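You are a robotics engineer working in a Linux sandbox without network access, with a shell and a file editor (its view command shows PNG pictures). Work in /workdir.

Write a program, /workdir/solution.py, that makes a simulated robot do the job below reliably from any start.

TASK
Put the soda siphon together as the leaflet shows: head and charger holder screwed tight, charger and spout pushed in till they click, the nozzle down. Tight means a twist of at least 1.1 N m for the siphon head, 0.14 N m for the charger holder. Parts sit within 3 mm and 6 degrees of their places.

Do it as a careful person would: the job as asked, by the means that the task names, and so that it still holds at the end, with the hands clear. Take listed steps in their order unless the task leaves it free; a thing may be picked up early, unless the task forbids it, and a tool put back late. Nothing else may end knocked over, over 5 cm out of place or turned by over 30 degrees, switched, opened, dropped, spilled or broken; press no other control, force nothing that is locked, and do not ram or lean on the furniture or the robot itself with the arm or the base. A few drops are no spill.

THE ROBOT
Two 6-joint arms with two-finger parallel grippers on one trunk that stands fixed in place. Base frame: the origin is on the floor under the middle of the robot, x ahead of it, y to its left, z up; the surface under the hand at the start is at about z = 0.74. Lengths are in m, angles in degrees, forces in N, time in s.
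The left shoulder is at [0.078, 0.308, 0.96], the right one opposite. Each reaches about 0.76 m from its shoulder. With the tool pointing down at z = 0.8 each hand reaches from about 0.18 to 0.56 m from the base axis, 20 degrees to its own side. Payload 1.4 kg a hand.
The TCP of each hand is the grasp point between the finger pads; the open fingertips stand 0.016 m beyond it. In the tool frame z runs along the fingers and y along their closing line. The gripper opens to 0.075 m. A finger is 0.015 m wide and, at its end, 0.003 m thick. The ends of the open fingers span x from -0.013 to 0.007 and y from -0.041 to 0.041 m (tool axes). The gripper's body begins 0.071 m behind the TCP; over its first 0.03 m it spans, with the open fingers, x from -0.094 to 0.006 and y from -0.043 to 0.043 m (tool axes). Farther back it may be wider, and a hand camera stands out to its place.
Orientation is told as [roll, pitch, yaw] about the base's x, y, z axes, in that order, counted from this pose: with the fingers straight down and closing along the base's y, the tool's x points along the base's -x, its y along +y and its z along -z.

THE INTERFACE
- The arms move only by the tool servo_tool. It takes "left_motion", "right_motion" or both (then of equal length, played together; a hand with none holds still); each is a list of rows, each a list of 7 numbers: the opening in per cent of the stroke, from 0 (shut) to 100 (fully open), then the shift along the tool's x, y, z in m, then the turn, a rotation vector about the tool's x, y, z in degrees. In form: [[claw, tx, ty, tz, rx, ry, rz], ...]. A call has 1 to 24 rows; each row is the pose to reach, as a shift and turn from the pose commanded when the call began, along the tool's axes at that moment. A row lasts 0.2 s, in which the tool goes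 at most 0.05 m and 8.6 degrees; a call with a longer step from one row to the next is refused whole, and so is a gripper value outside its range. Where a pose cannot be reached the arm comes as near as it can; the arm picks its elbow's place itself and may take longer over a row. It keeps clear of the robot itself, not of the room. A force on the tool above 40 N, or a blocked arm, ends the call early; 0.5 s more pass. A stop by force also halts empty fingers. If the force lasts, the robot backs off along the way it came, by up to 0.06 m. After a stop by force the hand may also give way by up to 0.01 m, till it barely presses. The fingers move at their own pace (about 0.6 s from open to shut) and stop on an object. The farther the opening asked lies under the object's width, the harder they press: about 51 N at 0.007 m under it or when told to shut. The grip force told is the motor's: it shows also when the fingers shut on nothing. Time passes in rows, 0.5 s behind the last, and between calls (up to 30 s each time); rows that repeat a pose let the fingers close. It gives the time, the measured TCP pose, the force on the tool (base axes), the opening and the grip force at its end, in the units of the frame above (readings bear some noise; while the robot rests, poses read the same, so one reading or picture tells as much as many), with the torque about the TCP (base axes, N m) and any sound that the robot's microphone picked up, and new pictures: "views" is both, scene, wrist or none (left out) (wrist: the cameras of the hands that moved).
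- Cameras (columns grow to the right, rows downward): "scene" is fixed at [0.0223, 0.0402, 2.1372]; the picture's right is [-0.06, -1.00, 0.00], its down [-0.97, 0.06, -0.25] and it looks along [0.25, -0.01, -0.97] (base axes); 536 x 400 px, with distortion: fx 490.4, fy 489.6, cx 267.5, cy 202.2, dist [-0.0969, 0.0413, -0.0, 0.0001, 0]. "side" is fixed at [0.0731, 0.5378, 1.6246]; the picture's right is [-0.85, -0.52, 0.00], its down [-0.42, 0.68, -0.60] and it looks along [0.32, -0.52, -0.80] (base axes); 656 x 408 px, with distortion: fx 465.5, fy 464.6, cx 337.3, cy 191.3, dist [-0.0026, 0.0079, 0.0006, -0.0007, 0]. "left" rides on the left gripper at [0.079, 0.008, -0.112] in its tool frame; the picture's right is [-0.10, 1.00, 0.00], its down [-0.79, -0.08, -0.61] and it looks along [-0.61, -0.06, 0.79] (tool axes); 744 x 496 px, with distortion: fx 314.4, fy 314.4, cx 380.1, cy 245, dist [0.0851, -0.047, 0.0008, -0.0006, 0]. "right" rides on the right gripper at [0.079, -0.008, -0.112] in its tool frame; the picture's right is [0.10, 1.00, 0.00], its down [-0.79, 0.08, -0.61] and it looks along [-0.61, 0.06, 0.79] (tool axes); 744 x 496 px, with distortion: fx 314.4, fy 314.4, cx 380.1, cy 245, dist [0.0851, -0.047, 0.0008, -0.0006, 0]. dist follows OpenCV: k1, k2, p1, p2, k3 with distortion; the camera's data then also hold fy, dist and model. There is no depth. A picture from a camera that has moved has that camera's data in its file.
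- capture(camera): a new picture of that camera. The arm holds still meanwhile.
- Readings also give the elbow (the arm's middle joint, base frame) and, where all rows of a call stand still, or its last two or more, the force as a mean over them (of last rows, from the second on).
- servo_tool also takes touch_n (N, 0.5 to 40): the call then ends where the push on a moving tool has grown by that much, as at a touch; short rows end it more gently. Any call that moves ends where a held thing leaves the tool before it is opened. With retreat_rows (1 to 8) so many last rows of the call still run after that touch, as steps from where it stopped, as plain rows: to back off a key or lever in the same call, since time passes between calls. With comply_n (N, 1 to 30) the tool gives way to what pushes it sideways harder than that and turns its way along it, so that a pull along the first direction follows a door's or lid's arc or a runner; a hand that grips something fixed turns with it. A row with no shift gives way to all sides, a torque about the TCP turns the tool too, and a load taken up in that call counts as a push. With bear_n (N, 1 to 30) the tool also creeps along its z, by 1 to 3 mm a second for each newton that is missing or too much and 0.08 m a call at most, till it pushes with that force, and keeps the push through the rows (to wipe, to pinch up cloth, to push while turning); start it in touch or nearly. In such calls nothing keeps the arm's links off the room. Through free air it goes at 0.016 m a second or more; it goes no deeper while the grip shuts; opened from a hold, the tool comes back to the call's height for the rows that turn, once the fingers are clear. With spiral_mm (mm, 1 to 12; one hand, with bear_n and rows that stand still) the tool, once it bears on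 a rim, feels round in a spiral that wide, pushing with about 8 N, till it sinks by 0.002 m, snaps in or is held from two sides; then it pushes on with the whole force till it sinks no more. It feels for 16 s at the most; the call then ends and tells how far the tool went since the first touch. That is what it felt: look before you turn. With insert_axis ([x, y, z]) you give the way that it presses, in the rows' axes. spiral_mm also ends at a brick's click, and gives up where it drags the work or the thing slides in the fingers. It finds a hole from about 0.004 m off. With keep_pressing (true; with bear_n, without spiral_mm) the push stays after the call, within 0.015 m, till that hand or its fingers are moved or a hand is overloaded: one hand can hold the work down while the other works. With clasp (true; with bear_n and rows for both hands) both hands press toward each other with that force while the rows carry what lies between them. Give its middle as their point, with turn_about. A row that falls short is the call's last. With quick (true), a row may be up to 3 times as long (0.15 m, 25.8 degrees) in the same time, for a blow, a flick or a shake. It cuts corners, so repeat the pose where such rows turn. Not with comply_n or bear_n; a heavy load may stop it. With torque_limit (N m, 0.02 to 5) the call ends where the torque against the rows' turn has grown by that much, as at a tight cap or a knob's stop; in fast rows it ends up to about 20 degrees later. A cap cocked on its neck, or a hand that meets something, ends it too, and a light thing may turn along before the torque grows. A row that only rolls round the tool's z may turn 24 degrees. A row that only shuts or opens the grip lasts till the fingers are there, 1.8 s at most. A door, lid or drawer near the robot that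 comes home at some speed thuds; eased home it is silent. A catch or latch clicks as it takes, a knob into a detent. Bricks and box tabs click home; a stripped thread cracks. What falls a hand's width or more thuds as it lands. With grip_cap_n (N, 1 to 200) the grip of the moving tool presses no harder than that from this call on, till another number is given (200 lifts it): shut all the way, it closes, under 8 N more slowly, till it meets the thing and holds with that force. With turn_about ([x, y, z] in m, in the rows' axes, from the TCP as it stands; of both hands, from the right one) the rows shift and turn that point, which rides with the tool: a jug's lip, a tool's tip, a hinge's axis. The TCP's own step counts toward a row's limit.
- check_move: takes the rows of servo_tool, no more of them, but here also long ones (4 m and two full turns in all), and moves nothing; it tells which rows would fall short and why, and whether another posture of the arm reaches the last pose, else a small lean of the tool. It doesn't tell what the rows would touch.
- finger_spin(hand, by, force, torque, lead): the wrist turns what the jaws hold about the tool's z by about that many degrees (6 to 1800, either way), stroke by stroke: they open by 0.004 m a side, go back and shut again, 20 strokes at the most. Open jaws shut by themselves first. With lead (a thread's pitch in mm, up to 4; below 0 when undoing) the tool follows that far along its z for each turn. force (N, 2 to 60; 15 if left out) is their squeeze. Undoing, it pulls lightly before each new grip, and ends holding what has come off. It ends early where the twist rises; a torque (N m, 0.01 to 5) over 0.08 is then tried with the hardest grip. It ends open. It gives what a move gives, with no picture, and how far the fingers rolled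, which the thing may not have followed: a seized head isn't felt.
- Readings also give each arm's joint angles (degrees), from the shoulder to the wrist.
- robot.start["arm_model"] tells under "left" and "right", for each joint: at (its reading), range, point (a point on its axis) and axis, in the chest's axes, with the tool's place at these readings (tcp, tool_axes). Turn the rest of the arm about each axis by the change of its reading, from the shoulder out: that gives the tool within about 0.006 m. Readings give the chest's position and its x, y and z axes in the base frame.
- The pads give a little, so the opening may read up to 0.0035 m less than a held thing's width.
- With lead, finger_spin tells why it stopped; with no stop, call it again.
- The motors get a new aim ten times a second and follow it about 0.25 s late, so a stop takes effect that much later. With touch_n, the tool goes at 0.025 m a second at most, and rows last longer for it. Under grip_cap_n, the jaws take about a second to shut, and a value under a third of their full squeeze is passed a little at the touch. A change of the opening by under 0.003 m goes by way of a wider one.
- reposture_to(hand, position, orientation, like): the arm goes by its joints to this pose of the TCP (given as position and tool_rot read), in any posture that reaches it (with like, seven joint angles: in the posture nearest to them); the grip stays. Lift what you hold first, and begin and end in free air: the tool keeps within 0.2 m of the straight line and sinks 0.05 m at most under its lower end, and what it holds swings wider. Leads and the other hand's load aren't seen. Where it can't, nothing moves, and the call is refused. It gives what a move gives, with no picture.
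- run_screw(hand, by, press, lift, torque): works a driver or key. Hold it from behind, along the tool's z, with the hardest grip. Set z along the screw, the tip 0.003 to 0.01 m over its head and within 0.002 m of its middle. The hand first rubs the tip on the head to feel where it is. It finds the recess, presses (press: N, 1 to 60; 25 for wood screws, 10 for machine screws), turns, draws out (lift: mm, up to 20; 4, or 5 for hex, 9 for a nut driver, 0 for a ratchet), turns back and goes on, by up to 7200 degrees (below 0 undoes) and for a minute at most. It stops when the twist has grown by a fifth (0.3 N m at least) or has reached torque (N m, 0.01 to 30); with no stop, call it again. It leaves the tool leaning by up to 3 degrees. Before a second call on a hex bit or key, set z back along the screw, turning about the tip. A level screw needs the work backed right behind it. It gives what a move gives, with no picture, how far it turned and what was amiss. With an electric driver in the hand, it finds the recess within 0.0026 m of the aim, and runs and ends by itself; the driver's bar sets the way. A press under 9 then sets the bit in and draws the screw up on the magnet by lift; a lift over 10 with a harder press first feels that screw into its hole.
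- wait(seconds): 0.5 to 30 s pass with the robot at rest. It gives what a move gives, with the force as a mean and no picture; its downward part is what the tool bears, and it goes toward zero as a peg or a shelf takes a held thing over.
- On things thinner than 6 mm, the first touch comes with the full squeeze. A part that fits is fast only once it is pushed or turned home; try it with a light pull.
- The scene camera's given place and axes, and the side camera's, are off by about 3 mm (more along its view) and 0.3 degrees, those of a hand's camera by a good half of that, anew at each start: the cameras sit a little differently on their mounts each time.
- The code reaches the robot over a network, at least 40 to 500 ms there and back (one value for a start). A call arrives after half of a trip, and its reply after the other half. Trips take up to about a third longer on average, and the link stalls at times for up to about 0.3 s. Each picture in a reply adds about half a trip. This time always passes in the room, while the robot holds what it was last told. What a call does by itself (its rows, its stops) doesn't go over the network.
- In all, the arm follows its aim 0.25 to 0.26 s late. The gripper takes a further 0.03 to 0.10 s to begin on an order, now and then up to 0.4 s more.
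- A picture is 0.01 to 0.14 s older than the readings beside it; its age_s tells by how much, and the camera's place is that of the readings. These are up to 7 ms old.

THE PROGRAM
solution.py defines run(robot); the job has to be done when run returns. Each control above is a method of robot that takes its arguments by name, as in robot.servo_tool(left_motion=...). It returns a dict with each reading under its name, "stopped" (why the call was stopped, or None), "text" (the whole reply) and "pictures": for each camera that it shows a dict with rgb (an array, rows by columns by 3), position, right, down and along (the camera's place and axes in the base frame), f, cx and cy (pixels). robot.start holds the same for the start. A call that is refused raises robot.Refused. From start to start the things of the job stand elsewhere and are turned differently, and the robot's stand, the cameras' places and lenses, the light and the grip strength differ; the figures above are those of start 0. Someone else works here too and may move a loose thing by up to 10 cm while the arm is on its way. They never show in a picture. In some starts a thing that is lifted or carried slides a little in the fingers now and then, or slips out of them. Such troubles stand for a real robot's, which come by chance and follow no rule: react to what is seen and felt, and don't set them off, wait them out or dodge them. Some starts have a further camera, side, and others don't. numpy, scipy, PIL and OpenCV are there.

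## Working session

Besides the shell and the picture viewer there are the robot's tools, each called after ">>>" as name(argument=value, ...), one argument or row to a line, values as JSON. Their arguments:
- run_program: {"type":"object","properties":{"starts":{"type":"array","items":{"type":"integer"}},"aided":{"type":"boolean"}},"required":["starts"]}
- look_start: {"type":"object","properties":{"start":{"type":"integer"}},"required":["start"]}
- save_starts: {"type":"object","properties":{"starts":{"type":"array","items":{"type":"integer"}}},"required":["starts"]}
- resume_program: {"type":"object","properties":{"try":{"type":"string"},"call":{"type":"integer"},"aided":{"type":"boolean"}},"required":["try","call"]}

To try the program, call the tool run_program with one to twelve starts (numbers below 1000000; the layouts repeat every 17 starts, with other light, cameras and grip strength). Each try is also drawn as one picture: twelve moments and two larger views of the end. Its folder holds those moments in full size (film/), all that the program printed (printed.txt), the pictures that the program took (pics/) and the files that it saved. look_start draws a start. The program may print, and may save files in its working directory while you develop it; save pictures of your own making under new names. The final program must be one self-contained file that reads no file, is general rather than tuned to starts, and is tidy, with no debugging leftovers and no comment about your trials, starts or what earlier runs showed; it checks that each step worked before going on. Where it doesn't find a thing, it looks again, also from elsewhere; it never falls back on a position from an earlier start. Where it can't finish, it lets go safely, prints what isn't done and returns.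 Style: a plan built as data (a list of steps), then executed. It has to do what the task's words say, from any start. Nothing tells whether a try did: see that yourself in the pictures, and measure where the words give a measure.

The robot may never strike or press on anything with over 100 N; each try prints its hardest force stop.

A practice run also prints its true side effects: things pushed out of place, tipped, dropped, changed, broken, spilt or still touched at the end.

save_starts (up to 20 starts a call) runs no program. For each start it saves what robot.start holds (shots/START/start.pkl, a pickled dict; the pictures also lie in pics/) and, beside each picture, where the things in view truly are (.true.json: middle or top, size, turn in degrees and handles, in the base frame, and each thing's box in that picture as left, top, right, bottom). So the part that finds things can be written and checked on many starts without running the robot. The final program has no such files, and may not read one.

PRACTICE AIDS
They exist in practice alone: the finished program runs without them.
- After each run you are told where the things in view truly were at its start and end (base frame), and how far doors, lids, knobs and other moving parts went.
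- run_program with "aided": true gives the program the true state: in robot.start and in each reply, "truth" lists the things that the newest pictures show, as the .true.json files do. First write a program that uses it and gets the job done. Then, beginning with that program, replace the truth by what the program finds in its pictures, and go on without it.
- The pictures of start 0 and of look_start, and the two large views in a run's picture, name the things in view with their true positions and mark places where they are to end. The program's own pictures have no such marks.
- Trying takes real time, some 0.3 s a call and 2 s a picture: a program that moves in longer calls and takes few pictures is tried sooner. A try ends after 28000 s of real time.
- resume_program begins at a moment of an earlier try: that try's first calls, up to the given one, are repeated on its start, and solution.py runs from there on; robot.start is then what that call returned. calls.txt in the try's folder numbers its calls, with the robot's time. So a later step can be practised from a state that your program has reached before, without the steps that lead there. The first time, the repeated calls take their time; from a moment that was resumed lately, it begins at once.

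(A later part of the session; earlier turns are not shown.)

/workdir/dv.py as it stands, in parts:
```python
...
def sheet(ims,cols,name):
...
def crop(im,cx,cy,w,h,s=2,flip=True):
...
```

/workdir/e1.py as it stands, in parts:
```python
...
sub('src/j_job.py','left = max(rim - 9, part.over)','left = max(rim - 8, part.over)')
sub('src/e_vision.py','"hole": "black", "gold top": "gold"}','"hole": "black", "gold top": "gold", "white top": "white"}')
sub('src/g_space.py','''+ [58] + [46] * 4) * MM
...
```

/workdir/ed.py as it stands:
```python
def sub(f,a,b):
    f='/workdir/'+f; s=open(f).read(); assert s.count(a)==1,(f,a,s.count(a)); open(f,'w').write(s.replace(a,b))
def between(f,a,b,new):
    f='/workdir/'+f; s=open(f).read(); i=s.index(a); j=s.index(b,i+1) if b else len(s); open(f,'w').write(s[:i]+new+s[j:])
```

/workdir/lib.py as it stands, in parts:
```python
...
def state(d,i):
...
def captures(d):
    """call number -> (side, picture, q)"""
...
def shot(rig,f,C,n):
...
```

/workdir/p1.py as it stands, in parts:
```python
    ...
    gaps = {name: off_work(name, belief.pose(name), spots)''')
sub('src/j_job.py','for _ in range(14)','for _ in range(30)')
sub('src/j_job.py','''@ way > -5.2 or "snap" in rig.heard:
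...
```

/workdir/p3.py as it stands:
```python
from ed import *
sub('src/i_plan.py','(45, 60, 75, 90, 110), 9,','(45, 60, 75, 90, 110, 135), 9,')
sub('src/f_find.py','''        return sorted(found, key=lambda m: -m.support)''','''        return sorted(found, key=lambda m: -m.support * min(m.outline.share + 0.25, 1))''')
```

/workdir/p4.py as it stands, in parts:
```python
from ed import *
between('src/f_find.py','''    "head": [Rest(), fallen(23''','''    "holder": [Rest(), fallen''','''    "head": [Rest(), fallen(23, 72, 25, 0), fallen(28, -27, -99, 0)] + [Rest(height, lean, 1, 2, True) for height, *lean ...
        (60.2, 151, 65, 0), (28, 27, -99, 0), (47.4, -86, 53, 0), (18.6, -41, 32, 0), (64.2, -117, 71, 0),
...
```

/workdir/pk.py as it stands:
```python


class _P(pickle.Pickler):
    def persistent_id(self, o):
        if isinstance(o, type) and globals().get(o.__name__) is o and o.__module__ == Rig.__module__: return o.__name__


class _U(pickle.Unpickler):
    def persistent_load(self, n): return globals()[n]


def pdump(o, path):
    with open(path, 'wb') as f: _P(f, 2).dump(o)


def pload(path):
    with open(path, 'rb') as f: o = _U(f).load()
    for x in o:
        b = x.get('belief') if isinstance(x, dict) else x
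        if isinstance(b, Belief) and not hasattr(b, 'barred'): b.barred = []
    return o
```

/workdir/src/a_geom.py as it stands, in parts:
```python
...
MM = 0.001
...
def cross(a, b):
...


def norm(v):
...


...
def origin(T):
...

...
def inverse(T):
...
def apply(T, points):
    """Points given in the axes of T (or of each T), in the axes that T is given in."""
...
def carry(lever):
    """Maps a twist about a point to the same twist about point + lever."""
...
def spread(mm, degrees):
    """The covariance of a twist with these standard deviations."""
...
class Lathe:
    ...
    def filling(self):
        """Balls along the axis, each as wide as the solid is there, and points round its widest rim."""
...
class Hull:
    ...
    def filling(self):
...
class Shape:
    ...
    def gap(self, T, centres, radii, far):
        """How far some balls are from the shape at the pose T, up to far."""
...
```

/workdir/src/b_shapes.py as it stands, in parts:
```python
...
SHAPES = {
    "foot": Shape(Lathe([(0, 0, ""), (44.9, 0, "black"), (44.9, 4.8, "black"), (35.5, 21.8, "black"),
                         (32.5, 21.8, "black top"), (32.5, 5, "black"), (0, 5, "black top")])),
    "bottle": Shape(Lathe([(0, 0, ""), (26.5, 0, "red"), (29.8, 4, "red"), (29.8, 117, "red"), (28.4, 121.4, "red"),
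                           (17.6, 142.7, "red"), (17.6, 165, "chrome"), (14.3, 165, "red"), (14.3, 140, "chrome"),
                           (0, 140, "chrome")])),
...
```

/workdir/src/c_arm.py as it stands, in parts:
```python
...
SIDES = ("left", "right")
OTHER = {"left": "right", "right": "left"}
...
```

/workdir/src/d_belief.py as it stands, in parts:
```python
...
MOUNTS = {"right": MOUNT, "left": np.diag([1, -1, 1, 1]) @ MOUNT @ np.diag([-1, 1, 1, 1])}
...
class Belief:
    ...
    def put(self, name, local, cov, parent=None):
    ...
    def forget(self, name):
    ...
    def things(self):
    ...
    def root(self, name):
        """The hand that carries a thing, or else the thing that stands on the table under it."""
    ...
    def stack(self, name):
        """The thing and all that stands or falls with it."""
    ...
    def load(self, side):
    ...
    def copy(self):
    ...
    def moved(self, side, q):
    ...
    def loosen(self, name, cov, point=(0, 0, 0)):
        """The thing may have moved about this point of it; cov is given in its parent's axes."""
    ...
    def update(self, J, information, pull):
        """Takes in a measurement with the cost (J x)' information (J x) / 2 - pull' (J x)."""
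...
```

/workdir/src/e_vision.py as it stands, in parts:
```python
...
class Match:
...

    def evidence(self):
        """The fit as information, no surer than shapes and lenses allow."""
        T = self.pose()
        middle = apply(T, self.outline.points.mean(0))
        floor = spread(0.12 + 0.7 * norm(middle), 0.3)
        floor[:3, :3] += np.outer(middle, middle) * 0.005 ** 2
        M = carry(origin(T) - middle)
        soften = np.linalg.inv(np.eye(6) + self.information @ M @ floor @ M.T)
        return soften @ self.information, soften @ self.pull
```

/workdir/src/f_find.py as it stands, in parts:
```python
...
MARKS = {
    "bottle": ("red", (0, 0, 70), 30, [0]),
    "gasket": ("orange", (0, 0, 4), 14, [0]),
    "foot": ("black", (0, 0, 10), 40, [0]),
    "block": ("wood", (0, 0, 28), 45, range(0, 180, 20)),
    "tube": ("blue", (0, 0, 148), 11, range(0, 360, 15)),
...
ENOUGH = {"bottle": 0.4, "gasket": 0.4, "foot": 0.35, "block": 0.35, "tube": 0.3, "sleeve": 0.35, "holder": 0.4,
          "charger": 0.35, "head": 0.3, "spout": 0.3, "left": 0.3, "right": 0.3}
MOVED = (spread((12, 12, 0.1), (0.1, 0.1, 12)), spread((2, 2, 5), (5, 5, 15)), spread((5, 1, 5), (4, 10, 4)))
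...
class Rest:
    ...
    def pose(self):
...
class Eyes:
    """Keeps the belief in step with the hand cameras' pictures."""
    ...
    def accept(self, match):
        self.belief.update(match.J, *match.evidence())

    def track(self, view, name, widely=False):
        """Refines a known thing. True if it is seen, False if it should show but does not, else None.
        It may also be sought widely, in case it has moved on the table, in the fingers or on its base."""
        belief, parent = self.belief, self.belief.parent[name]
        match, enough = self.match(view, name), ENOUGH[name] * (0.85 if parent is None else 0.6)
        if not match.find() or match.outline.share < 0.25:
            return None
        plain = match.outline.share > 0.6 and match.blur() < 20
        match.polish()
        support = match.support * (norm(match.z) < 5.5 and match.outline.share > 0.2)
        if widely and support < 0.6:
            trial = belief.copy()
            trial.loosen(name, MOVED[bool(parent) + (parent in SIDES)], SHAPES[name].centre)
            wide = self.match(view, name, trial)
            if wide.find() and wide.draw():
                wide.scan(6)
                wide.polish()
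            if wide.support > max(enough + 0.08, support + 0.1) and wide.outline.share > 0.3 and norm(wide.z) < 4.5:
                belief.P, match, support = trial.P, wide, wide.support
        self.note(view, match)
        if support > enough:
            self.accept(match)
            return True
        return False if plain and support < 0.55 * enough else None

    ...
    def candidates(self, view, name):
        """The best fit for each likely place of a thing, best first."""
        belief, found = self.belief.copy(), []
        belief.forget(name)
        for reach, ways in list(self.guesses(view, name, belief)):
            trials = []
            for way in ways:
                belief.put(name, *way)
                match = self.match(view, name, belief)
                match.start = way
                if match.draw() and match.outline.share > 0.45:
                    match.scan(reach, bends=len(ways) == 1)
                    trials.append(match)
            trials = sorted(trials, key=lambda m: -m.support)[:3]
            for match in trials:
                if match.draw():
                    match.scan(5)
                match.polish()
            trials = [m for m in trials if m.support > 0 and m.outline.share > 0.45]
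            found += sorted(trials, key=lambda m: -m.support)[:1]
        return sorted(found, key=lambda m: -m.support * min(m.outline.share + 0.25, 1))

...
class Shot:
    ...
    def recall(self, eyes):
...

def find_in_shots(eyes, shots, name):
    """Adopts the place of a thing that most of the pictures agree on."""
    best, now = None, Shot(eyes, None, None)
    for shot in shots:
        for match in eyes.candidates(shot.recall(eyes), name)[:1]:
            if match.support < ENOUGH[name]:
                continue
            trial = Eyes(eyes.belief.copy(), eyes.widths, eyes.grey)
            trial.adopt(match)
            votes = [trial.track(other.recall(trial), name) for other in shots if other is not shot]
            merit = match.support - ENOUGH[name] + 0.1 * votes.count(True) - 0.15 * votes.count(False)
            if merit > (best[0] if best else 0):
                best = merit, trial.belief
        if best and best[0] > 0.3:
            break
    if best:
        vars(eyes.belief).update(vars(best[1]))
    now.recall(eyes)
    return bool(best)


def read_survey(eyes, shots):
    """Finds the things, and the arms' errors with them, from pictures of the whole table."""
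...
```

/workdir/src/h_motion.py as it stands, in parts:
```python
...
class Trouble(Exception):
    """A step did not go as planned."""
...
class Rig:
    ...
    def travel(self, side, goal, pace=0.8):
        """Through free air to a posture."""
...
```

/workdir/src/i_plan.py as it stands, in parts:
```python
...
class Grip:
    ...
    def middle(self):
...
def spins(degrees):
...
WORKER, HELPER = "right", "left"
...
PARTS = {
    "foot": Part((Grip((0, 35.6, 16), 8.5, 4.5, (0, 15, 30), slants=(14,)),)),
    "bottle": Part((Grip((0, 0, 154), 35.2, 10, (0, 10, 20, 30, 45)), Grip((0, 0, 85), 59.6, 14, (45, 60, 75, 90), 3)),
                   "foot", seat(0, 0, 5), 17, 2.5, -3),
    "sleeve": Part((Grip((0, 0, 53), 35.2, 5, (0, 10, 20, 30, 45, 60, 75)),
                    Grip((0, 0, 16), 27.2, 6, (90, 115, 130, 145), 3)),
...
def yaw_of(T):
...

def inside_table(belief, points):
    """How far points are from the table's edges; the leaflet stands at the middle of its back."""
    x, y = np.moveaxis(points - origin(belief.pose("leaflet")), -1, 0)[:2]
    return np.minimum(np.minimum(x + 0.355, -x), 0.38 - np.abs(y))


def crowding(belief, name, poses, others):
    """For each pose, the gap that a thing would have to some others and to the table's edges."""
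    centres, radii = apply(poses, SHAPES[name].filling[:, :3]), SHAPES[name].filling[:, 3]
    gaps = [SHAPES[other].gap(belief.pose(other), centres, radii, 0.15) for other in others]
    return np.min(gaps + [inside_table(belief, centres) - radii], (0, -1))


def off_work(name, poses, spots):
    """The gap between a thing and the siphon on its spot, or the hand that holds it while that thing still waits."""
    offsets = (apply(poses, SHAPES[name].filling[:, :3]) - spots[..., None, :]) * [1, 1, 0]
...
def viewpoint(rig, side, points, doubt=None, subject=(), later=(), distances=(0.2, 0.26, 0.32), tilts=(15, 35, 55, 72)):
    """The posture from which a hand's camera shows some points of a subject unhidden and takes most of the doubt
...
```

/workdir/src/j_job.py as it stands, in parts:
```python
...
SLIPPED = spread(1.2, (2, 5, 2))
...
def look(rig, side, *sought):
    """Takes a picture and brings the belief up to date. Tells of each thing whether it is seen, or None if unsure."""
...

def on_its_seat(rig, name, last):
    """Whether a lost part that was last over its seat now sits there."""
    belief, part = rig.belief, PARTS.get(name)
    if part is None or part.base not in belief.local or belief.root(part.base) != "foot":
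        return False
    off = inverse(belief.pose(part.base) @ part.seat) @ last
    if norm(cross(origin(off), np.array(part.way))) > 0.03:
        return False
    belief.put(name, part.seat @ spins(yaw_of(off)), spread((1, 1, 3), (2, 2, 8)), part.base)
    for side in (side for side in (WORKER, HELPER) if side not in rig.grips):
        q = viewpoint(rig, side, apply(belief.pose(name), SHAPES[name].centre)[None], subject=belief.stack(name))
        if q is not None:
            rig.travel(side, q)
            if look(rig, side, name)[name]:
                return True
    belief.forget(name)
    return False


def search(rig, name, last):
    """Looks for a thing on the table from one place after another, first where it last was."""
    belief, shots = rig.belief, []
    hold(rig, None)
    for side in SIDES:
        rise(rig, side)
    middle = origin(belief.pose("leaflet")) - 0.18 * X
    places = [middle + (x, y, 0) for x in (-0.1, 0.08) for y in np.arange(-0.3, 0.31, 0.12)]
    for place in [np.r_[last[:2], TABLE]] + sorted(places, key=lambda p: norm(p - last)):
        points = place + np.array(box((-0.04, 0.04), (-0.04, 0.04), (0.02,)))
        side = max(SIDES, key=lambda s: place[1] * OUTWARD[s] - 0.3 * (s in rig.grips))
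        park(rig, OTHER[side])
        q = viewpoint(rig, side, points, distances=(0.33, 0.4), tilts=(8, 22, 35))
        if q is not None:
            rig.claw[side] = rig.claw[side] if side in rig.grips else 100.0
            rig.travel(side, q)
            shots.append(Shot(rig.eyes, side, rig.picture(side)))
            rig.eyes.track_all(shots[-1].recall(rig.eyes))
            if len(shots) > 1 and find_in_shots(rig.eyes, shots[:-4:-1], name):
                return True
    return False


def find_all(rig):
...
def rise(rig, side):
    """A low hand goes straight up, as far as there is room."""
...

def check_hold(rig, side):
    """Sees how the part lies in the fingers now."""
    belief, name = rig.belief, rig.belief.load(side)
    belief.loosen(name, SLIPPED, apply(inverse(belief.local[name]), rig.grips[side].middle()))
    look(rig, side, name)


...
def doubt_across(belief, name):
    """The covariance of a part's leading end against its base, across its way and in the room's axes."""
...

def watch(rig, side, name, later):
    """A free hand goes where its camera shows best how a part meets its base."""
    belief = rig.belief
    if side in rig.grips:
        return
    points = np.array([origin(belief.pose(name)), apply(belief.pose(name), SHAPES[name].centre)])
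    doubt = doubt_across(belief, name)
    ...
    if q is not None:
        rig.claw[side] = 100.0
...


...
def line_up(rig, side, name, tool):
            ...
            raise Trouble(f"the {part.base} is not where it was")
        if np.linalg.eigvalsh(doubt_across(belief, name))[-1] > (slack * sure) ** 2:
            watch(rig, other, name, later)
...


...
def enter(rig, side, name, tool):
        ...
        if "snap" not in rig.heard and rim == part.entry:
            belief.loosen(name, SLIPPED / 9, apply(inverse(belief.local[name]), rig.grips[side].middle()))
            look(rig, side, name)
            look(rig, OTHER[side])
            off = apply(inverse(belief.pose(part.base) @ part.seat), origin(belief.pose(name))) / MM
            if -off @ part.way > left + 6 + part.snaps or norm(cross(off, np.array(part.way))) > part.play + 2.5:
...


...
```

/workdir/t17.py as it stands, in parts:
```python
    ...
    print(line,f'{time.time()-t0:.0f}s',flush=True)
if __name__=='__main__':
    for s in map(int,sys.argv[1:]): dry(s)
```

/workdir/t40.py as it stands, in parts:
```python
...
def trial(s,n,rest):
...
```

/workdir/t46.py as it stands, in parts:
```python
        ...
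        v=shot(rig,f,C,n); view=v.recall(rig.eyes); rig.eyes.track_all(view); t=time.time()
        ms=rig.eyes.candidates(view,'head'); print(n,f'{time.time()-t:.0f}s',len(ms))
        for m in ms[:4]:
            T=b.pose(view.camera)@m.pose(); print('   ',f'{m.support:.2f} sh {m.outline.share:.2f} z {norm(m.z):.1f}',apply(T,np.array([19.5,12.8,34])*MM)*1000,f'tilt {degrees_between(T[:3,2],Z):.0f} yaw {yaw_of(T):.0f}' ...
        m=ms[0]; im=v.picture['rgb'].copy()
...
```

```bash
cd /workdir; cat > t48.py <<'EOF'
# survey replay from a full run:  t48.py RUN [pictures of THING]
from lib import *
import sys,re
def centre(b,n):
    T=b.pose(n); c={'head':(19.5e-3,12.8e-3,.034),'spout':(-.0155,0,-.0095),'leaflet':(.085,0,.13)}.get(n,SHAPES[n].centre); return apply(T,np.array(c))
def report(b,T):
    ns=[n for n in b.things() if n in T]; A=np.array([centre(b,n)[:2] for n in ns]); B=np.array([T[n]['centre'][:2] for n in ns]); w=np.array([n not in('leaflet','tube','spout') for n in ns])
    for _ in range(3):
        a,bb=A[w]-A[w].mean(0),B[w]-B[w].mean(0); th=np.arctan2((a[:,0]*bb[:,1]-a[:,1]*bb[:,0]).sum(),(a*bb).sum()); R=np.array([[np.cos(th),-np.sin(th)],[np.sin(th),np.cos(th)]])
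        E=norm((A-A[w].mean(0))@R.T+B[w].mean(0)-B)*1000; w=w&(E<max(5,2*np.median(E[w])))
    return ' '.join(f'{n[:4]} {e:.0f}' for n,e in zip(ns,E))+' MISSING '*(len(b.things())<11)+' '.join(n for n in SHAPES if n not in b.local)
def replay(d):
    ns,fs,C=captures(d); rig=state(d,0); sh=[]; last=0
    for n,f in list(zip(ns,fs))[:8]:
        for c in C:
            if last<=c[0]<n:
                for s in SIDES: rig.belief.moved(s,c[4][s])
        last=n; sh.append(shot(rig,f,C,n))
    return rig,sh
if __name__=='__main__':
    if sys.argv[-1] in MARKS:
        d,name=sys.argv[1:]; rig,sh=replay(d); ims=[]
        def note(self,view,m):
            if m.name==name: print(view.side,f'{m.support:.2f} z {norm(m.z):.1f} sh {m.outline.share:.2f}',origin(self.belief.pose(view.camera)@m.pose())*1000); ims.append((view,m.outline.uv.copy()))
        Eyes.note=note; ad=Eyes.adopt
        def adopt(self,m): print('adopt',m.name,m.view.side,f'{m.support:.2f} sh {m.outline.share:.2f}'); (m.name==name and ims.append((m.view,m.outline.uv.copy()))); ad(self,m)
        Eyes.adopt=adopt; read_survey(rig.eyes,sh); out=[]
        for view,uv in ims[:8]:
            im=np.clip(view.image*150,0,255).astype(np.uint8).copy()
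            for u in uv: cv2.circle(im,tuple(np.round(u).astype(int).tolist()),0,(0,255,0),-1)
            out.append(crop(im,*uv.mean(0),200,200,1.5,False))
        sheet(out,4,'v.png')
    else:
        for d in sys.argv[1:]:
            rig,sh=replay(d); t=time.time(); read_survey(rig.eyes,sh); print(d,f'{time.time()-t:.0f}s',report(rig.belief,pload(f'runs/{d}/state1.pkl')[2]),flush=True)
EOF
python3 t48.py 029_start20 block
```

```text
adopt gasket left 0.74 sh 1.00
adopt foot left 0.70 sh 1.00
adopt bottle left 0.63 sh 1.00
adopt block right 0.66 sh 1.00
right 0.69 z 1.1 sh 0.57 [ 224.87 -276.1   740.62]
left 0.46 z 1.2 sh 0.30 [ 213.36 -276.93  740.14]
left 0.31 z 0.7 sh 0.56 [ 215.36 -276.31  739.79]
right 0.67 z 6.0 sh 1.00 [ 225.74 -276.7   740.63]
right 0.34 z 0.9 sh 0.53 [ 215.36 -277.11  740.62]
adopt tube left 0.69 sh 0.89
adopt head left 0.52 sh 0.99
adopt charger left 0.58 sh 1.00
adopt holder left 0.86 sh 1.00
adopt sleeve left 0.66 sh 1.00
```

View /workdir/v.png

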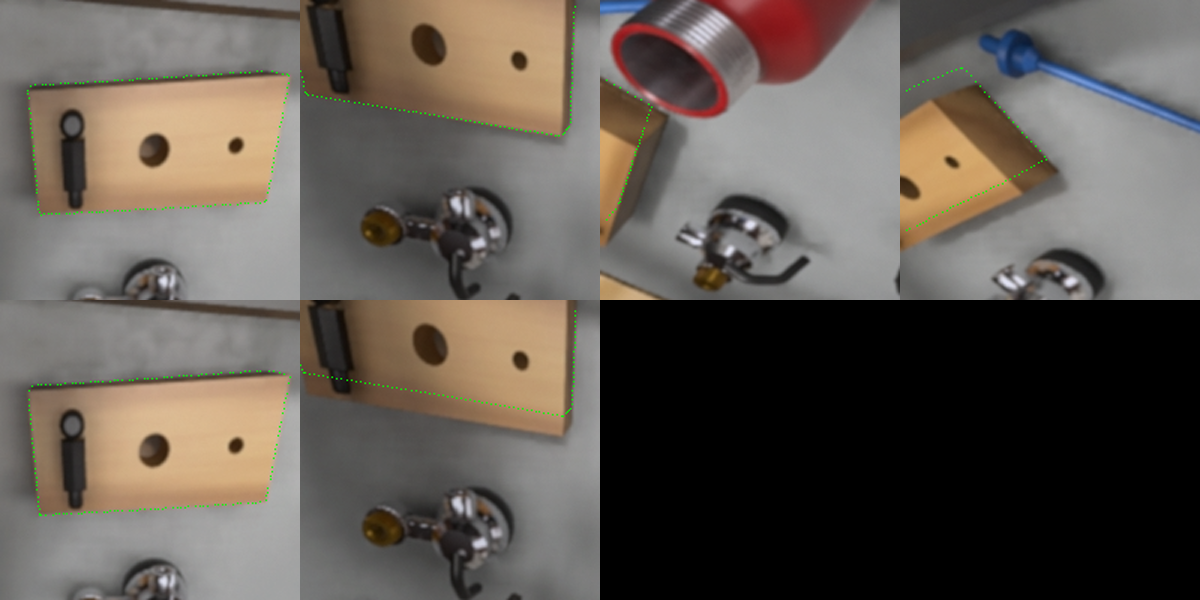

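```bash
cd /workdir; cat > p5.py <<'EOF'
from ed import *
sub('src/e_vision.py','''    def evidence(self):
        """The fit as information, no surer than shapes and lenses allow."""''','''    def merit(self):
        """The support, less for a shape that is mostly hidden."""
        return self.support * min(self.outline.share + 0.25, 1)

    def evidence(self, swing=0.0):
        """The fit as information, no surer than shapes and lenses allow, nor than so many degrees of a swing
        between the fingers."""''')
sub('src/e_vision.py','''        M = carry(origin(T) - middle)
        soften = np.linalg.inv(np.eye(6) + self.information @ M @ floor @ M.T)''','''        M, tool = carry(origin(T) - middle), inverse(MOUNTS[self.view.side])
        hinge = carry(origin(T) - origin(tool))[:, 3:] @ tool[:3, 1] * np.radians(swing)
        soften = np.linalg.inv(np.eye(6) + self.information @ (M @ floor @ M.T + np.outer(hinge, hinge)))''')
sub('src/f_find.py','''        self.belief.update(match.J, *match.evidence())''','''        end_on = match.name == "tube" and self.belief.parent["tube"] == match.view.side
        self.belief.update(match.J, *match.evidence(8 if end_on else 0))''')
sub('src/f_find.py','''        if widely and support < 0.6:''','''        if support < (0.6 if widely else enough * (plain and parent is None)):''')
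sub('src/f_find.py','''            trial.loosen(name, MOVED[bool(parent) + (parent in SIDES)], SHAPES[name].centre)''','''            pivot = origin(inverse(belief.local[name])) if parent in SIDES else SHAPES[name].centre
            trial.loosen(name, MOVED[bool(parent) + (parent in SIDES)], pivot)''')
sub('src/f_find.py','''key=lambda m: -m.support * min(m.outline.share + 0.25, 1))''','''key=lambda m: -m.merit())''')
sub('src/f_find.py','''def find_in_shots(eyes, shots, name):''','''def inside_table(belief, points):
    """How far points are from the table's edges; the leaflet stands at the middle of its back."""
    x, y = np.moveaxis(points - origin(belief.pose("leaflet")), -1, 0)[:2]
    return np.minimum(np.minimum(x + 0.355, -x), 0.38 - np.abs(y))


def possible(belief, match):
    """Whether a fit puts a thing on the table and not into another. Parts may stand in the block's holes."""
    T, shape = belief.pose(match.view.camera) @ match.pose(), SHAPES[match.name]
    gaps = [SHAPES[other].gap(belief.pose(other), apply(T, shape.filling[:, :3]), shape.filling[:, 3], 0.02).min()
            for other in belief.things() if other != "leaflet" and "block" not in (other, match.name)]
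    return inside_table(belief, apply(T, shape.centre)) > -0.06 and min(gaps, default=0) > -0.012


def find_in_shots(eyes, shots, name):''')
sub('src/f_find.py','''        for match in eyes.candidates(shot.recall(eyes), name)[:1]:
            if match.support < ENOUGH[name]:
                continue
''','''        matches = eyes.candidates(shot.recall(eyes), name)
        for match in [m for m in matches if m.merit() > ENOUGH[name] and possible(eyes.belief, m)][:1]:
''')
sub('src/f_find.py','merit = match.support - ENOUGH[name] + 0.1','merit = match.merit() - ENOUGH[name] + 0.1')
between('src/i_plan.py','def inside_table','def crowding','')
between('src/j_job.py','def on_its_seat','def search','''def confirmed(rig, name, sides):
    """Whether a closer look shows a thing where it is believed to be; if not, it is forgotten."""
    belief = rig.belief
    for side in sides:
        q = viewpoint(rig, side, apply(belief.pose(name), SHAPES[name].centre)[None], subject=belief.stack(name))
        if q is not None:
            rig.travel(side, q)
            if look(rig, side, name)[name]:
                return True
    belief.forget(name)
    return False


def on_its_seat(rig, name, last):
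    """Whether a lost part that was last over its seat now sits there."""
    belief, part = rig.belief, PARTS.get(name)
    if part is None or part.base not in belief.local or belief.root(part.base) != "foot":
        return False
    off = inverse(belief.pose(part.base) @ part.seat) @ last
    if norm(cross(origin(off), np.array(part.way))) > 0.03:
        return False
    belief.put(name, part.seat @ spins(yaw_of(off)), spread((1, 1, 3), (2, 2, 8)), part.base)
    return confirmed(rig, name, [side for side in (WORKER, HELPER) if side not in rig.grips])


''')
sub('src/j_job.py','''            rig.claw[side] = rig.claw[side] if side in rig.grips else 100.0
''','')
sub('src/j_job.py','''        rise(rig, side)
    middle''','''        rise(rig, side)
        rig.claw[side] = rig.claw[side] if side in rig.grips else 100.0
    middle''')
sub('src/j_job.py','''shots[:-4:-1], name):
                return True
''','''shots[:-4:-1], name):
                if confirmed(rig, name, (side, OTHER[side])):
                    return True
                shots = []
''')
sub('src/j_job.py','''        rig.travel(side, q)
        look(rig, side)


def astray(rig, side, name):
    """Both hands look at a held part and its base; True if the siphon should show but does not."""
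    mark = "bottle" if "bottle" in rig.belief.stack("foot") else "foot"
    seen = [look(rig, side, name, mark)[mark], look(rig, OTHER[side], mark)[mark]]
    return False in seen and True not in seen
''','''        rig.travel(side, q)
        look(rig, side, name)


def astray(rig, side, name):
    """Both hands look at a held part and its base; True if the siphon should show but does not.
    Unless the other hand sees the part, it may have slid in the fingers."""
    mark = "bottle" if "bottle" in rig.belief.stack("foot") else "foot"
    across = look(rig, OTHER[side], name, mark)
    if not across[name]:
        may_have_slid(rig, side)
    seen = (across[mark], look(rig, side, name, mark)[mark])
    return False in seen and True not in seen
''')
sub('src/j_job.py','''def check_hold(rig, side):
    """Sees how the part lies in the fingers now."""
    belief, name = rig.belief, rig.belief.load(side)
    belief.loosen(name, SLIPPED, apply(inverse(belief.local[name]), rig.grips[side].middle()))
    look(rig, side, name)
''','''def may_have_slid(rig, side, cov=SLIPPED):
    belief, name = rig.belief, rig.belief.load(side)
    belief.loosen(name, cov, apply(inverse(belief.local[name]), rig.grips[side].middle()))


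def check_hold(rig, side):
    """Sees how the part lies in the fingers now."""
    may_have_slid(rig, side)
    look(rig, side, rig.belief.load(side))
''')
sub('src/j_job.py','''            belief.loosen(name, SLIPPED / 9, apply(inverse(belief.local[name]), rig.grips[side].middle()))
            look(rig, side, name)
            look(rig, OTHER[side])
            off =''','''            may_have_slid(rig, side, SLIPPED / 9)
            if astray(rig, side, name) or widest_doubt(belief, name) > (part.play + 1) * MM:
                raise Trouble(f"the {name} is not seen going in")
            off =''')
sub('src/j_job.py','''def watch(rig''','''def widest_doubt(belief, name):
    return np.sqrt(np.linalg.eigvalsh(doubt_across(belief, name))[-1])


def watch(rig''')
sub('src/j_job.py','np.linalg.eigvalsh(doubt_across(belief, name))[-1] > (slack * sure) ** 2','widest_doubt(belief, name) > slack * sure')
EOF
PYTHONPATH=. python3 p5.py; grep -n "def gap" -A16 src/a_geom.py | head -40; (python3 t48.py 029_start20 029_start21 029_start35 029_start44 028_start24 028_start28 > g.txt 2>&1 & python3 t48.py 028_start20 027_start0 027_start2 027_start5 027_start13; wait; cat g.txt)
```

```text
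300:    def gap(self, T, centres, radii, far):
301-        """How far some balls are from the shape at the pose T, up to far."""
302-        gap = np.full(centres.shape[:-1], far)
303-        radii = np.broadcast_to(radii, gap.shape)
304-        chosen = np.nonzero(norm(centres - apply(T, self.centre)) < self.radius + far + radii)
305-        if len(chosen[0]):
306-            points = apply(inverse(T), centres[chosen])
307-            gap[chosen] = np.min([s.distance(points) for s in self.solids + self.blanks], 0) - radii[chosen]
308-        return gap
309-
310-    def cast(self, T, rays):
311-        """Distance and surface of the first hit of rays from the origin, with the shape at the pose T."""
312-        eye, rays = origin(inverse(T)), rays @ axes(T)
313-        depth, surface = np.full(len(rays), np.inf), np.zeros(len(rays), int)
314-        towards = self.balls[:, :3] - eye
315-        clear = dot(towards, towards) - self.balls[:, 3] ** 2
316-        near = (towards @ rays.T > np.sqrt(np.abs(clear))[:, None]) | (clear < 0)[:, None]
028_start20 17s foot 1 bott 1 slee 2 tube 1 gask 2 head 1 spou 2 char 3 hold 1 bloc 1
029_start20 16s foot 1 bott 1 slee 2 tube 1 gask 2 head 1 spou 2 char 3 hold 1 bloc 1
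029_start21 14s foot 0 bott 1 slee 1 tube 4 gask 2 head 0 spou 2 char 0 hold 2 bloc 1
029_start35 21s foot 0 bott 1 slee 1 tube 0 gask 2 head 1 spou 1 char 1 hold 1 bloc 1
029_start44 10s foot 0 bott 2 slee 2 tube 1 gask 3 head 2 spou 1 char 2 hold 2 bloc 1
028_start24 10s foot 2 bott 2 slee 2 tube 1 gask 1 head 1 spou 2 char 2 hold 2 bloc 1
028_start28 15s foot 1 bott 2 slee 1 tube 1 gask 1 head 1 spou 2 char 2 hold 1 bloc 1Traceback (most recent call last):
  File "/workdir/t48.py", line 35, in <module>
    rig,sh=replay(d); t=time.time(); read_survey(rig.eyes,sh); print(d,f'{time.time()-t:.0f}s',report(rig.belief,pload(f'runs/{d}/state1.pkl')[2]),flush=True)
                                     ~~~~~~~~~~~^^^^^^^^^^^^^
  File "/workdir/src/f_find.py", line 276, in read_survey
    for match in eyes.candidates(view, name)[:1]:
                 ~~~~~~~~~~~~~~~^^^^^^^^^^^^
  File "/workdir/src/f_find.py", line 161, in candidates
    for reach, ways in list(self.guesses(view, name, belief)):
                       ~~~~^^^^^^^^^^^^^^^^^^^^^^^^^^^^^^^^^^
  File "/workdir/src/f_find.py", line 146, in guesses
    for rest in (rest for rest in RESTS[name] if self.mishaps or not rest.fallen):
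                ^^^^^^^^^^^^^^^^^^^^^^^^^^^^^^^^^^^^^^^^^^^^^^^^^^^^^^^^^^^^^^^^^
  File "/workdir/src/f_find.py", line 146, in <genexpr>
    for rest in (rest for rest in RESTS[name] if self.mishaps or not rest.fallen):
                                                 ^^^^^^^^^^^^
AttributeError: 'Eyes' object has no attribute 'mishaps'
```

```bash
cd /workdir; f(){ grep -v "go miss" runs/$1/log.txt | grep -B$3 -A$4 "TROUBLE after call $2" | sed 's/ T\[[^]]*\]//; s/  */ /g' | cut -c1-170; echo; }; f 029_start21 88 13 14; f 029_start21 199 10 12; f 029_start21 518 8 1; grep "WIND" runs/029_start21/log.txt runs/029_start35/log.txt | cut -d: -f2 | cut -c1-110
```

```text
 trim False in 6 miss [ 0.8 0.9 -0.5] 0.4deg
 #81 161s servo l n5 p[285.5 -53.8 910. ] F[-0.8 -0.9 0.2] w35.3/53 
 PUSH bottle calls 1 miss [-0.7 0.8 -4.1] to seat [-0.8 -0.8 4.9]
 #82 LOOK l bottle=True left+0.60/1 bott+0.52/0 foot+0.88/1 slee+0.56/0 char+0.48/0
 bottle in hand [-27.5 -1.4 157.7] ax [ 10.3 0.5 -56.4] to seat [-0.9 -0.9 5.1] 0.5deg sd [0.9 0.8 0.7] ERR [-0.4 0.3 0.7] tilt 1/1
 #83 LOOK r righ+0.49/1 bott+0.45/1 gask+0.77/1 foot+0.70/1 slee?0.28/0 char?0.26/1 head+0.47/1
 bottle in hand [-27.6 -1.6 157.7] ax [ 10.3 0.6 -56.4] to seat [-0.9 -0.7 5.1] 0.4deg sd [0.7 0.7 0.6] ERR [-0.2 0.2 0.7] tilt 1/1
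 #84 165s servo l n5 p[286.2 -54.9 905.5] F[ 3.1 -2.7 6.6] w35.3/53 
 PUSH bottle calls 1 miss [-2. -3.1 3.5] to seat [ 3.1 -2. 0.5]
 #85 167s servo l n2 p[287.4 -57.4 904.6] F[ 1.2 -1.5 2.5] w47.4/0 
 #86 169s servo l n6 p[293.2 -54.8 943.6] F[-0.9 -0.7 -2.9] w47.4/0 
 #87 LOOK l bottle=True left+0.72/1 bott+0.60/1 foot+0.90/1 slee+0.71/1 char+0.45/0 head+0.60/2
 #88 LOOK r bottle=True righ+0.49/1 bott+0.48/2 gask+0.75/0 foot+0.69/1 slee+0.38/0 char?0.29/0 head+0.47/1
!! TROUBLE after call 88: the bottle does not sit in its place < fit insert
 foot on None [285. -54.4 740. ] tilt 0.2 yaw -90 true [0.272, -0.049, 0.751] z[0.74, 0.762] tilt 0 yaw -174.0
 bottle on foot [ 3.1 -2.2 5. ] tilt 1.7 yaw -120 true [0.272, -0.049, 0.827] z[0.745, 0.91] tilt 0 yaw -25.0
 TAKE bottle left cost 0.3 grip (0, 0, 154) tilt 0 up 0.0
 #89 176s servo r n24 p[ 246.1 -345.3 997. ] F[ 1.5 0.8 -1.5] w74.9/0 
 #90 177s servo r n2 p[ 246. -347. 997.1] F[ 1.4 1.1 -1.5] w74.9/0 
 #91 179s servo l n5 p[285.9 -53.7 963.3] F[-4.4 6.5 -2.7] w55.2/0 
 #92 LOOK l bottle=True left+0.69/1 bott+0.65/1 foot+0.89/1 bloc+0.74/1 slee+0.71/1 char+0.53/1 head+0.57/1
 #93 182s servo l n6 p[285. -54.2 917.2] F[0.7 0. 2.5] w55.2/0 
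 #94 LOOK l bottle=True left+0.70/1 bott+0.55/2 foot+0.89/1 bloc+0.77/1 slee+0.64/1 char+0.52/0 head+0.54/1
 #95 186s servo l n4 p[285.8 -55.4 905.9] F[0.5 0.8 2.3] w55.2/0 
 #96 187s servo l n3 p[284.5 -53.6 905. ] F[-0.4 1.1 1.8] w55.2/0 
 trim True in 1 miss [-0.2 0.7 -0.3] 0.4deg
 #97 188s servo l n2 p[284.6 -53.7 904.9] F[0.8 0.3 2.8] w35.5/53 
 #98 191s servo l n10 p[284.2 -50.3 955.6] F[ 0.3 -0.5 -5.8] w35.5/53 

 tube in hand [117.3 2.2 109.3] ax [-45. -0.6 -35.4] to seat [ 0.7 1.9 143. ] 0.2deg sd [3.1 2. 1.1] ERR [12.2 9.2 -1.5] tilt 0/9
 #193 LOOK l left+0.50/1 bott+0.46/0 gask+0.78/1 foot+0.78/1 bloc+0.70/1 tube!0.01/0 slee+0.74/1 hold+0.86/1 head+0.56/1 spou+0.35/0
 tube in hand [117.3 2.2 109.3] ax [-45. -0.6 -35.4] to seat [ 0.6 2.1 143.1] 0.2deg sd [3.1 2. 1.1] ERR [12.4 9.2 -0.4] tilt 0/9
 #194 374s servo r n24 p[271. -63.6 973.4] F[-0.1 -1.2 3.7] w26.6/53 
 #195 377s servo r n12 p[272.4 -62.4 934.1] F[-0.5 -0.1 3.2] w26.6/53 
 PUSH tube calls 2 miss [-2.4 -4.6 -2. ] to seat [5.1 0.2 7. ]
 #196 378s servo r n2 p[273. -60.2 935.3] F[ 0. -0.7 2.8] w41.6/0 
 #197 381s servo r n8 p[245.9 -77.5 958. ] F[ 1.5 -1. -3.6] w41.6/0 
 #198 LOOK r tube=None righ+0.38/1 bott+0.45/2 gask+0.65/2 tube?0.04/1 slee+0.73/1
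 #199 LOOK l tube=None left+0.49/1 bott+0.41/1 gask+0.79/1 foot+0.79/1 bloc+0.74/1 tube?0.04/1 slee+0.70/1 hold+0.79/1 head+0.57/1 spou+0.38/1
!! TROUBLE after call 199: the tube does not sit in its place < fit insert
 foot on None [283.9 -51.4 740. ] tilt 0.2 yaw -89 true [0.272, -0.047, 0.751] z[0.74, 0.762] tilt 0 yaw -175.0
 bottle on foot [0.5 0.4 5.8] tilt 0.3 yaw 14 true [0.272, -0.047, 0.827] z[0.745, 0.91] tilt 0 yaw 113.0
 sleeve on bottle [ 0.2 -0.1 115.3] tilt 0.2 yaw -120 true [0.272, -0.046, 0.888] z[0.86, 0.916] tilt 0 yaw -79.0
 #200 384s servo r n5 p[234. -68.1 904.6] F[ 0.8 -0.7 2.7] w41.6/0 
 #201 LOOK r tube=None righ+0.45/1 bott+0.38/2 gask!0.01/0 slee+0.24/1 char+0.63/1 head+0.33/1
 #202 387s servo l n7 p[266.4 39. 946.4] F[-4.8 0.4 -0.6] w74.9/0 
 #203 LOOK l tube=None left+0.62/1 bott+0.49/1 foot+0.69/2 bloc+0.76/0 tube?0.06/1 slee+0.70/1 char+0.69/0 head+0.57/1 spou+0.53/0
 #204 390s servo r n8 p[232.5 -71.6 961. ] F[ 0.3 0.1 -3.2] w41.6/0 
 #205 395s servo l n18 p[250.4 349.7 999.4] F[ 0.6 -1.3 -2.2] w74.9/0 
 #206 399s servo r n17 p[ 189.7 -100.6 931.1] F[ 0.5 -4.7 -1.6] w74.9/0 
 #208 401s servo r n3 p[ 189.4 -110.5 931.6] F[-0.7 4.5 0.6] w74.9/0 
 TAKE tube left cost 4.5 grip (0, 0, 152.5) tilt 50 up -0.8

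 #513 1008s servo r n6 p[ 357.6 -117.6 823.2] F[-0.5 0.4 -3.3] w16.5/53 
 #514 LOOK r charger=True righ+0.53/1 bott+0.37/1 foot+0.74/2 bloc+0.66/2 char+0.47/0
 charger in hand [-6.9 0. 44.3] ax [ 9.4 0.2 -56.5] to seat [ 42.9 -11.4 -166.3] 1.3deg sd [0.7 1. 1.1] ERR [-0.1 1.2 -1.7] tilt 1/1
 #515 1011s servo r n7 p[ 380.8 -253. 1003.7] F[4.3 0.1 2.9] w16.5/53 
 #516 1015s servo r n15 p[ 313.6 -93.2 1089. ] F[4. 0.7 3. ] w16.5/53 
 #517 1017s servo r n5 p[ 329.9 -82.1 1013.9] F[ 0.5 -0.2 1.6] w16.5/53 
 #518 LOOK r charger=True righ+0.52/1 hold+0.76/0 char+0.30/3 head+0.37/1 spou+0.33/1
 charger in hand [ 4.7 -1.4 47. ] ax [ -4. 1.7 -57.1] to seat [-7.3 5.1 23.6] 13.2deg sd [0.6 0.7 1.4] ERR [ 0. 4.7 -1.1] tilt 12/2
!! TROUBLE after call 518: the right hand cannot reach its goal < fit insert go line
 foot on None [285.2 -49.8 740. ] tilt 0.2 yaw -86 true [0.273, -0.045, 0.751] z[0.74, 0.762] tilt 0 yaw 170.0

   WIND head plan 160 went 159 twist 0.12 friction 0.08 short 0.4 (-172.0, 0.905, 1)
   WIND head plan 180 went 179 twist 0.12 friction 0.10 short 0.0 (8.0, 0.904, 0)
   WIND head plan 185 went 184 twist 0.12 friction 0.10 short -1.7 (-176.0, 0.902, 1)
   WIND head plan 180 went 179 twist 0.13 friction 0.10 short -3.0 (5.0, 0.901, 0)
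   WIND head plan 180 went 179 twist 0.13 friction 0.09 short -4.8 (-174.0, 0.899, 1)
   WIND head plan 180 went 177 twist 0.48 friction 0.09 short -5.9 (11.0, 0.898, 0)
   WIND head plan 190 went 7 twist 1.55 friction 0.09 short -8.2 (-4.0, 0.898, 1)
   WIND head plan 33 went 32 twist 0.09 friction 0.09 short -8.5 (-35.0, 0.897, 1)
   WIND holder plan 145 went 144 twist 0.01 friction 0.08 short 0.3 (97.0, 0.945, 0)
   WIND holder plan 150 went 149 twist 0.04 friction 0.07 short -0.7 (-52.0, 0.945, 0)
   WIND holder plan 150 went 150 twist 0.03 friction 0.09 short -1.6 (158.0, 0.944, 0)
   WIND holder plan 150 went 149 twist 0.01 friction 0.10 short -2.7 (9.0, 0.943, 0)
   WIND holder plan 155 went 154 twist 0.02 friction 0.09 short -3.4 (-146.0, 0.942, 0)
   WIND holder plan 155 went 155 twist 0.03 friction 0.08 short -4.2 (60.0, 0.941, 0)
   WIND holder plan 150 went 149 twist 0.01 friction 0.10 short -4.8 (-89.0, 0.94, 0)
   WIND holder plan 155 went 30 twist 0.70 friction 0.10 short -5.7 (-119.0, 0.94, 0)
   WIND head plan 120 went 119 twist 0.13 friction 0.10 short 1.0 (14.0, 0.906, 0)
   WIND head plan 185 went 184 twist 0.13 friction 0.10 short 0.0 (-170.0, 0.904, 0)
   WIND head plan 185 went 184 twist 0.09 friction 0.11 short -1.3 (7.0, 0.903, 0)
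   WIND head plan 180 went 179 twist 0.12 friction 0.10 short -2.9 (-172.0, 0.901, 0)
   WIND head plan 180 went 179 twist 0.10 friction 0.11 short -4.4 (9.0, 0.9, 0)
   WIND head plan 175 went 174 twist 0.10 friction 0.11 short -6.2 (-164.0, 0.898, 0)
   WIND head plan 190 went 50 twist 1.59 friction 0.11 short -7.3 (124.0, 0.897, 1)
   WIND head plan -130 went -129 twist 0.00 friction 0.12 short -5.7 (-106.0, 0.898, 0)
   WIND head plan -75 went -74 twist 0.00 friction 0.12 short -7.8 (-31.0, 0.898, 0)
   WIND holder plan 210 went 209 twist 0.01 friction 0.10 short 0.1 (135.0, 0.945, 0)
   WIND holder plan 225 went 224 twist 0.03 friction 0.10 short -0.7 (-89.0, 0.944, 0)
   WIND holder plan 225 went 225 twist 0.04 friction 0.11 short -1.8 (46.0, 0.943, 0)
   WIND holder plan 225 went 225 twist 0.03 friction 0.10 short -2.8 (-179.0, 0.941, 0)
   WIND holder plan 230 went 198 twist 0.73 friction 0.10 short -4.1 (-16.0, 0.941, 0)
```

```bash
cd /workdir; g(){ awk "/ #$2 /,/ #$3 /" runs/$1/log.txt | grep "LOOK\|in hand\|PUSH" | sed 's/  */ /g' | awk -v n=$4 '/LOOK/{s=$1" "$3; match($0,n"[+?!][0-9./]+"); t=RSTART?substr($0,RSTART,RLENGTH):"-"} /in hand/{match($0,/hand.*/); print s,t,substr($0,RSTART+5)} /PUSH/{print}'; echo; }; g 029_start21 165 194 tube; g 029_start21 512 545 char; python3 - <<'EOF'
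import cv2,numpy as np
d='runs/029_start21/'
ims=[]
for n,(x,y) in ((514,(760,500)),(518,(760,500))):
    im=cv2.imread(d+f'v{n}.jpg'); c=im[max(y-300,0):y+300,x-250:x+250]; cv2.putText(c,str(n),(5,20),0,.7,(0,0,255),2); ims.append(c)
cv2.imwrite('v.png',np.hstack(ims))
EOF
```

```text
#169 r tube+0.74/2 [123.4 2.1 100.8] ax [-46.8 -0.7 -33. ] to seat [325.7 461.4 -4.1] 80.4deg sd [50.6 35.8 7.5] ERR [-2.1 -2. -9.8] tilt 80/86
#171 r tube+0.47/1 [118. 2.4 108.4] ax [-45. -0.6 -35.5] to seat [ -7.2 4.4 192.9] 3.5deg sd [4.7 3.6 1.2] ERR [11.8 9.5 -0.7] tilt 3/5
#173 l tube!0.67/7 [118. 2.4 108.4] ax [-45. -0.6 -35.5] to seat [ -6.4 4.6 192.3] 3.4deg sd [3.9 2.5 1.2] ERR [11.5 9. -0.4] tilt 3/5
#175 r tube+0.51/1 [117.8 2.3 108.5] ax [-45.1 -0.6 -35.4] to seat [ -0.4 1.1 151.1] 0.9deg sd [2.9 1.9 1.2] ERR [11.6 8.9 -1.4] tilt 1/9
#176 l tube!0.08/3 [117.8 2.3 108.5] ax [-45.1 -0.6 -35.4] to seat [ -0.4 1. 151. ] 0.8deg sd [2.9 1.9 1.2] ERR [11.4 9. -0.5] tilt 1/9
#178 l tube!0.01/0 [117.8 2.3 108.5] ax [-45.1 -0.6 -35.4] to seat [ -0.5 0.9 150.6] 1.0deg sd [2.9 1.8 1.1] ERR [11.4 9.1 -0.9] tilt 1/9
#180 r tube+0.50/0 [117.8 2.3 108.6] ax [-45.1 -0.6 -35.3] to seat [ -0.8 -0.7 158. ] 0.5deg sd [2.5 1.7 1.1] ERR [12.5 9.3 -1.5] tilt 0/8
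#181 l tube!0.04/3 [117.8 2.3 108.6] ax [-45.1 -0.6 -35.3] to seat [ -0.8 -0.9 158.1] 0.4deg sd [2.5 1.7 1.1] ERR [12.2 9.4 -0.5] tilt 0/8
#183 l tube!0.04/1 [117.8 2.3 108.6] ax [-45.1 -0.6 -35.3] to seat [ -0.3 -0.9 157.7] 0.4deg sd [2.5 1.7 1.1] ERR [12.1 9. -0.8] tilt 0/8
#185 r tube+0.51/0 [117.8 2.2 108.6] ax [-45.2 -0.6 -35.2] to seat [ 0.9 -1.9 151. ] 0.7deg sd [2.3 1.6 1.1] ERR [11.8 9.4 -0.5] tilt 1/9
#186 l tube!0.02/0 [117.8 2.2 108.6] ax [-45.2 -0.6 -35.2] to seat [ 1. -1.7 151.1] 0.7deg sd [2.3 1.6 1.1] ERR [11.9 9.2 -0.4] tilt 1/9
 PUSH tube calls 1 miss [ 0.5 -1.9 1. ] to seat [ 1.4 1.4 143. ]
#192 r tube+0.49/0 [117.3 2.2 109.3] ax [-45. -0.6 -35.4] to seat [ 0.7 1.9 143. ] 0.2deg sd [3.1 2. 1.1] ERR [12.2 9.2 -1.5] tilt 0/9
#193 l tube!0.01/0 [117.3 2.2 109.3] ax [-45. -0.6 -35.4] to seat [ 0.6 2.1 143.1] 0.2deg sd [3.1 2. 1.1] ERR [12.4 9.2 -0.4] tilt 0/9

#514 r char+0.47/0 [-6.9 0. 44.3] ax [ 9.4 0.2 -56.5] to seat [ 42.9 -11.4 -166.3] 1.3deg sd [0.7 1. 1.1] ERR [-0.1 1.2 -1.7] tilt 1/1
#518 r char+0.30/3 [ 4.7 -1.4 47. ] ax [ -4. 1.7 -57.1] to seat [-7.3 5.1 23.6] 13.2deg sd [0.6 0.7 1.4] ERR [ 0. 4.7 -1.1] tilt 12/2
#521 r char+0.42/2 [-6.6 -0.3 44.3] ax [ 9.2 0.5 -56.6] to seat [ 82.2 58.4 -163. ] 13.9deg sd [1.4 2. 2. ] ERR [-0. -0.3 -0.8] tilt 13/14
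#535 r char+0.49/0 [14.8 0.1 41.9] ax [-19.1 -0. -54. ] to seat [ 75.2 42.9 -161.4] 1.1deg sd [0.7 1.4 0.9] ERR [-0.4 -0.7 -0.1] tilt 0/1
#538 r char+0.47/0 [14.8 0.2 41.9] ax [-19.2 -0.2 -54. ] to seat [-0.1 2.1 49.4] 0.7deg sd [0.5 0.9 1. ] ERR [1.1 1.6 0.6] tilt 1/1
#540 r char+0.40/1 [15. 0.2 41.8] ax [-19.4 -0.1 -53.9] to seat [ 0.8 2.7 15.2] 0.3deg sd [0.3 0.7 0.8] ERR [0.4 1.4 0.4] tilt 1/2
#541 l char+0.45/2 [15.4 0.2 41.3] ax [-19.7 -0.2 -53.8] to seat [ 0.5 1.8 15.9] 0.8deg sd [0.3 0.4 0.3] ERR [-0.3 0.9 1.1] tilt 1/2
 PUSH charger calls 1 miss [0. 0.6 5.5] to seat [-0.3 0.5 7.5]
#544 r char+0.27/0 [15.5 0.4 41.3] ax [-19.8 -0.4 -53.8] to seat [-0.3 0.3 7.3] 0.4deg sd [0.4 0.9 0.5] ERR [0.7 0.7 0.6] tilt 1/1
```

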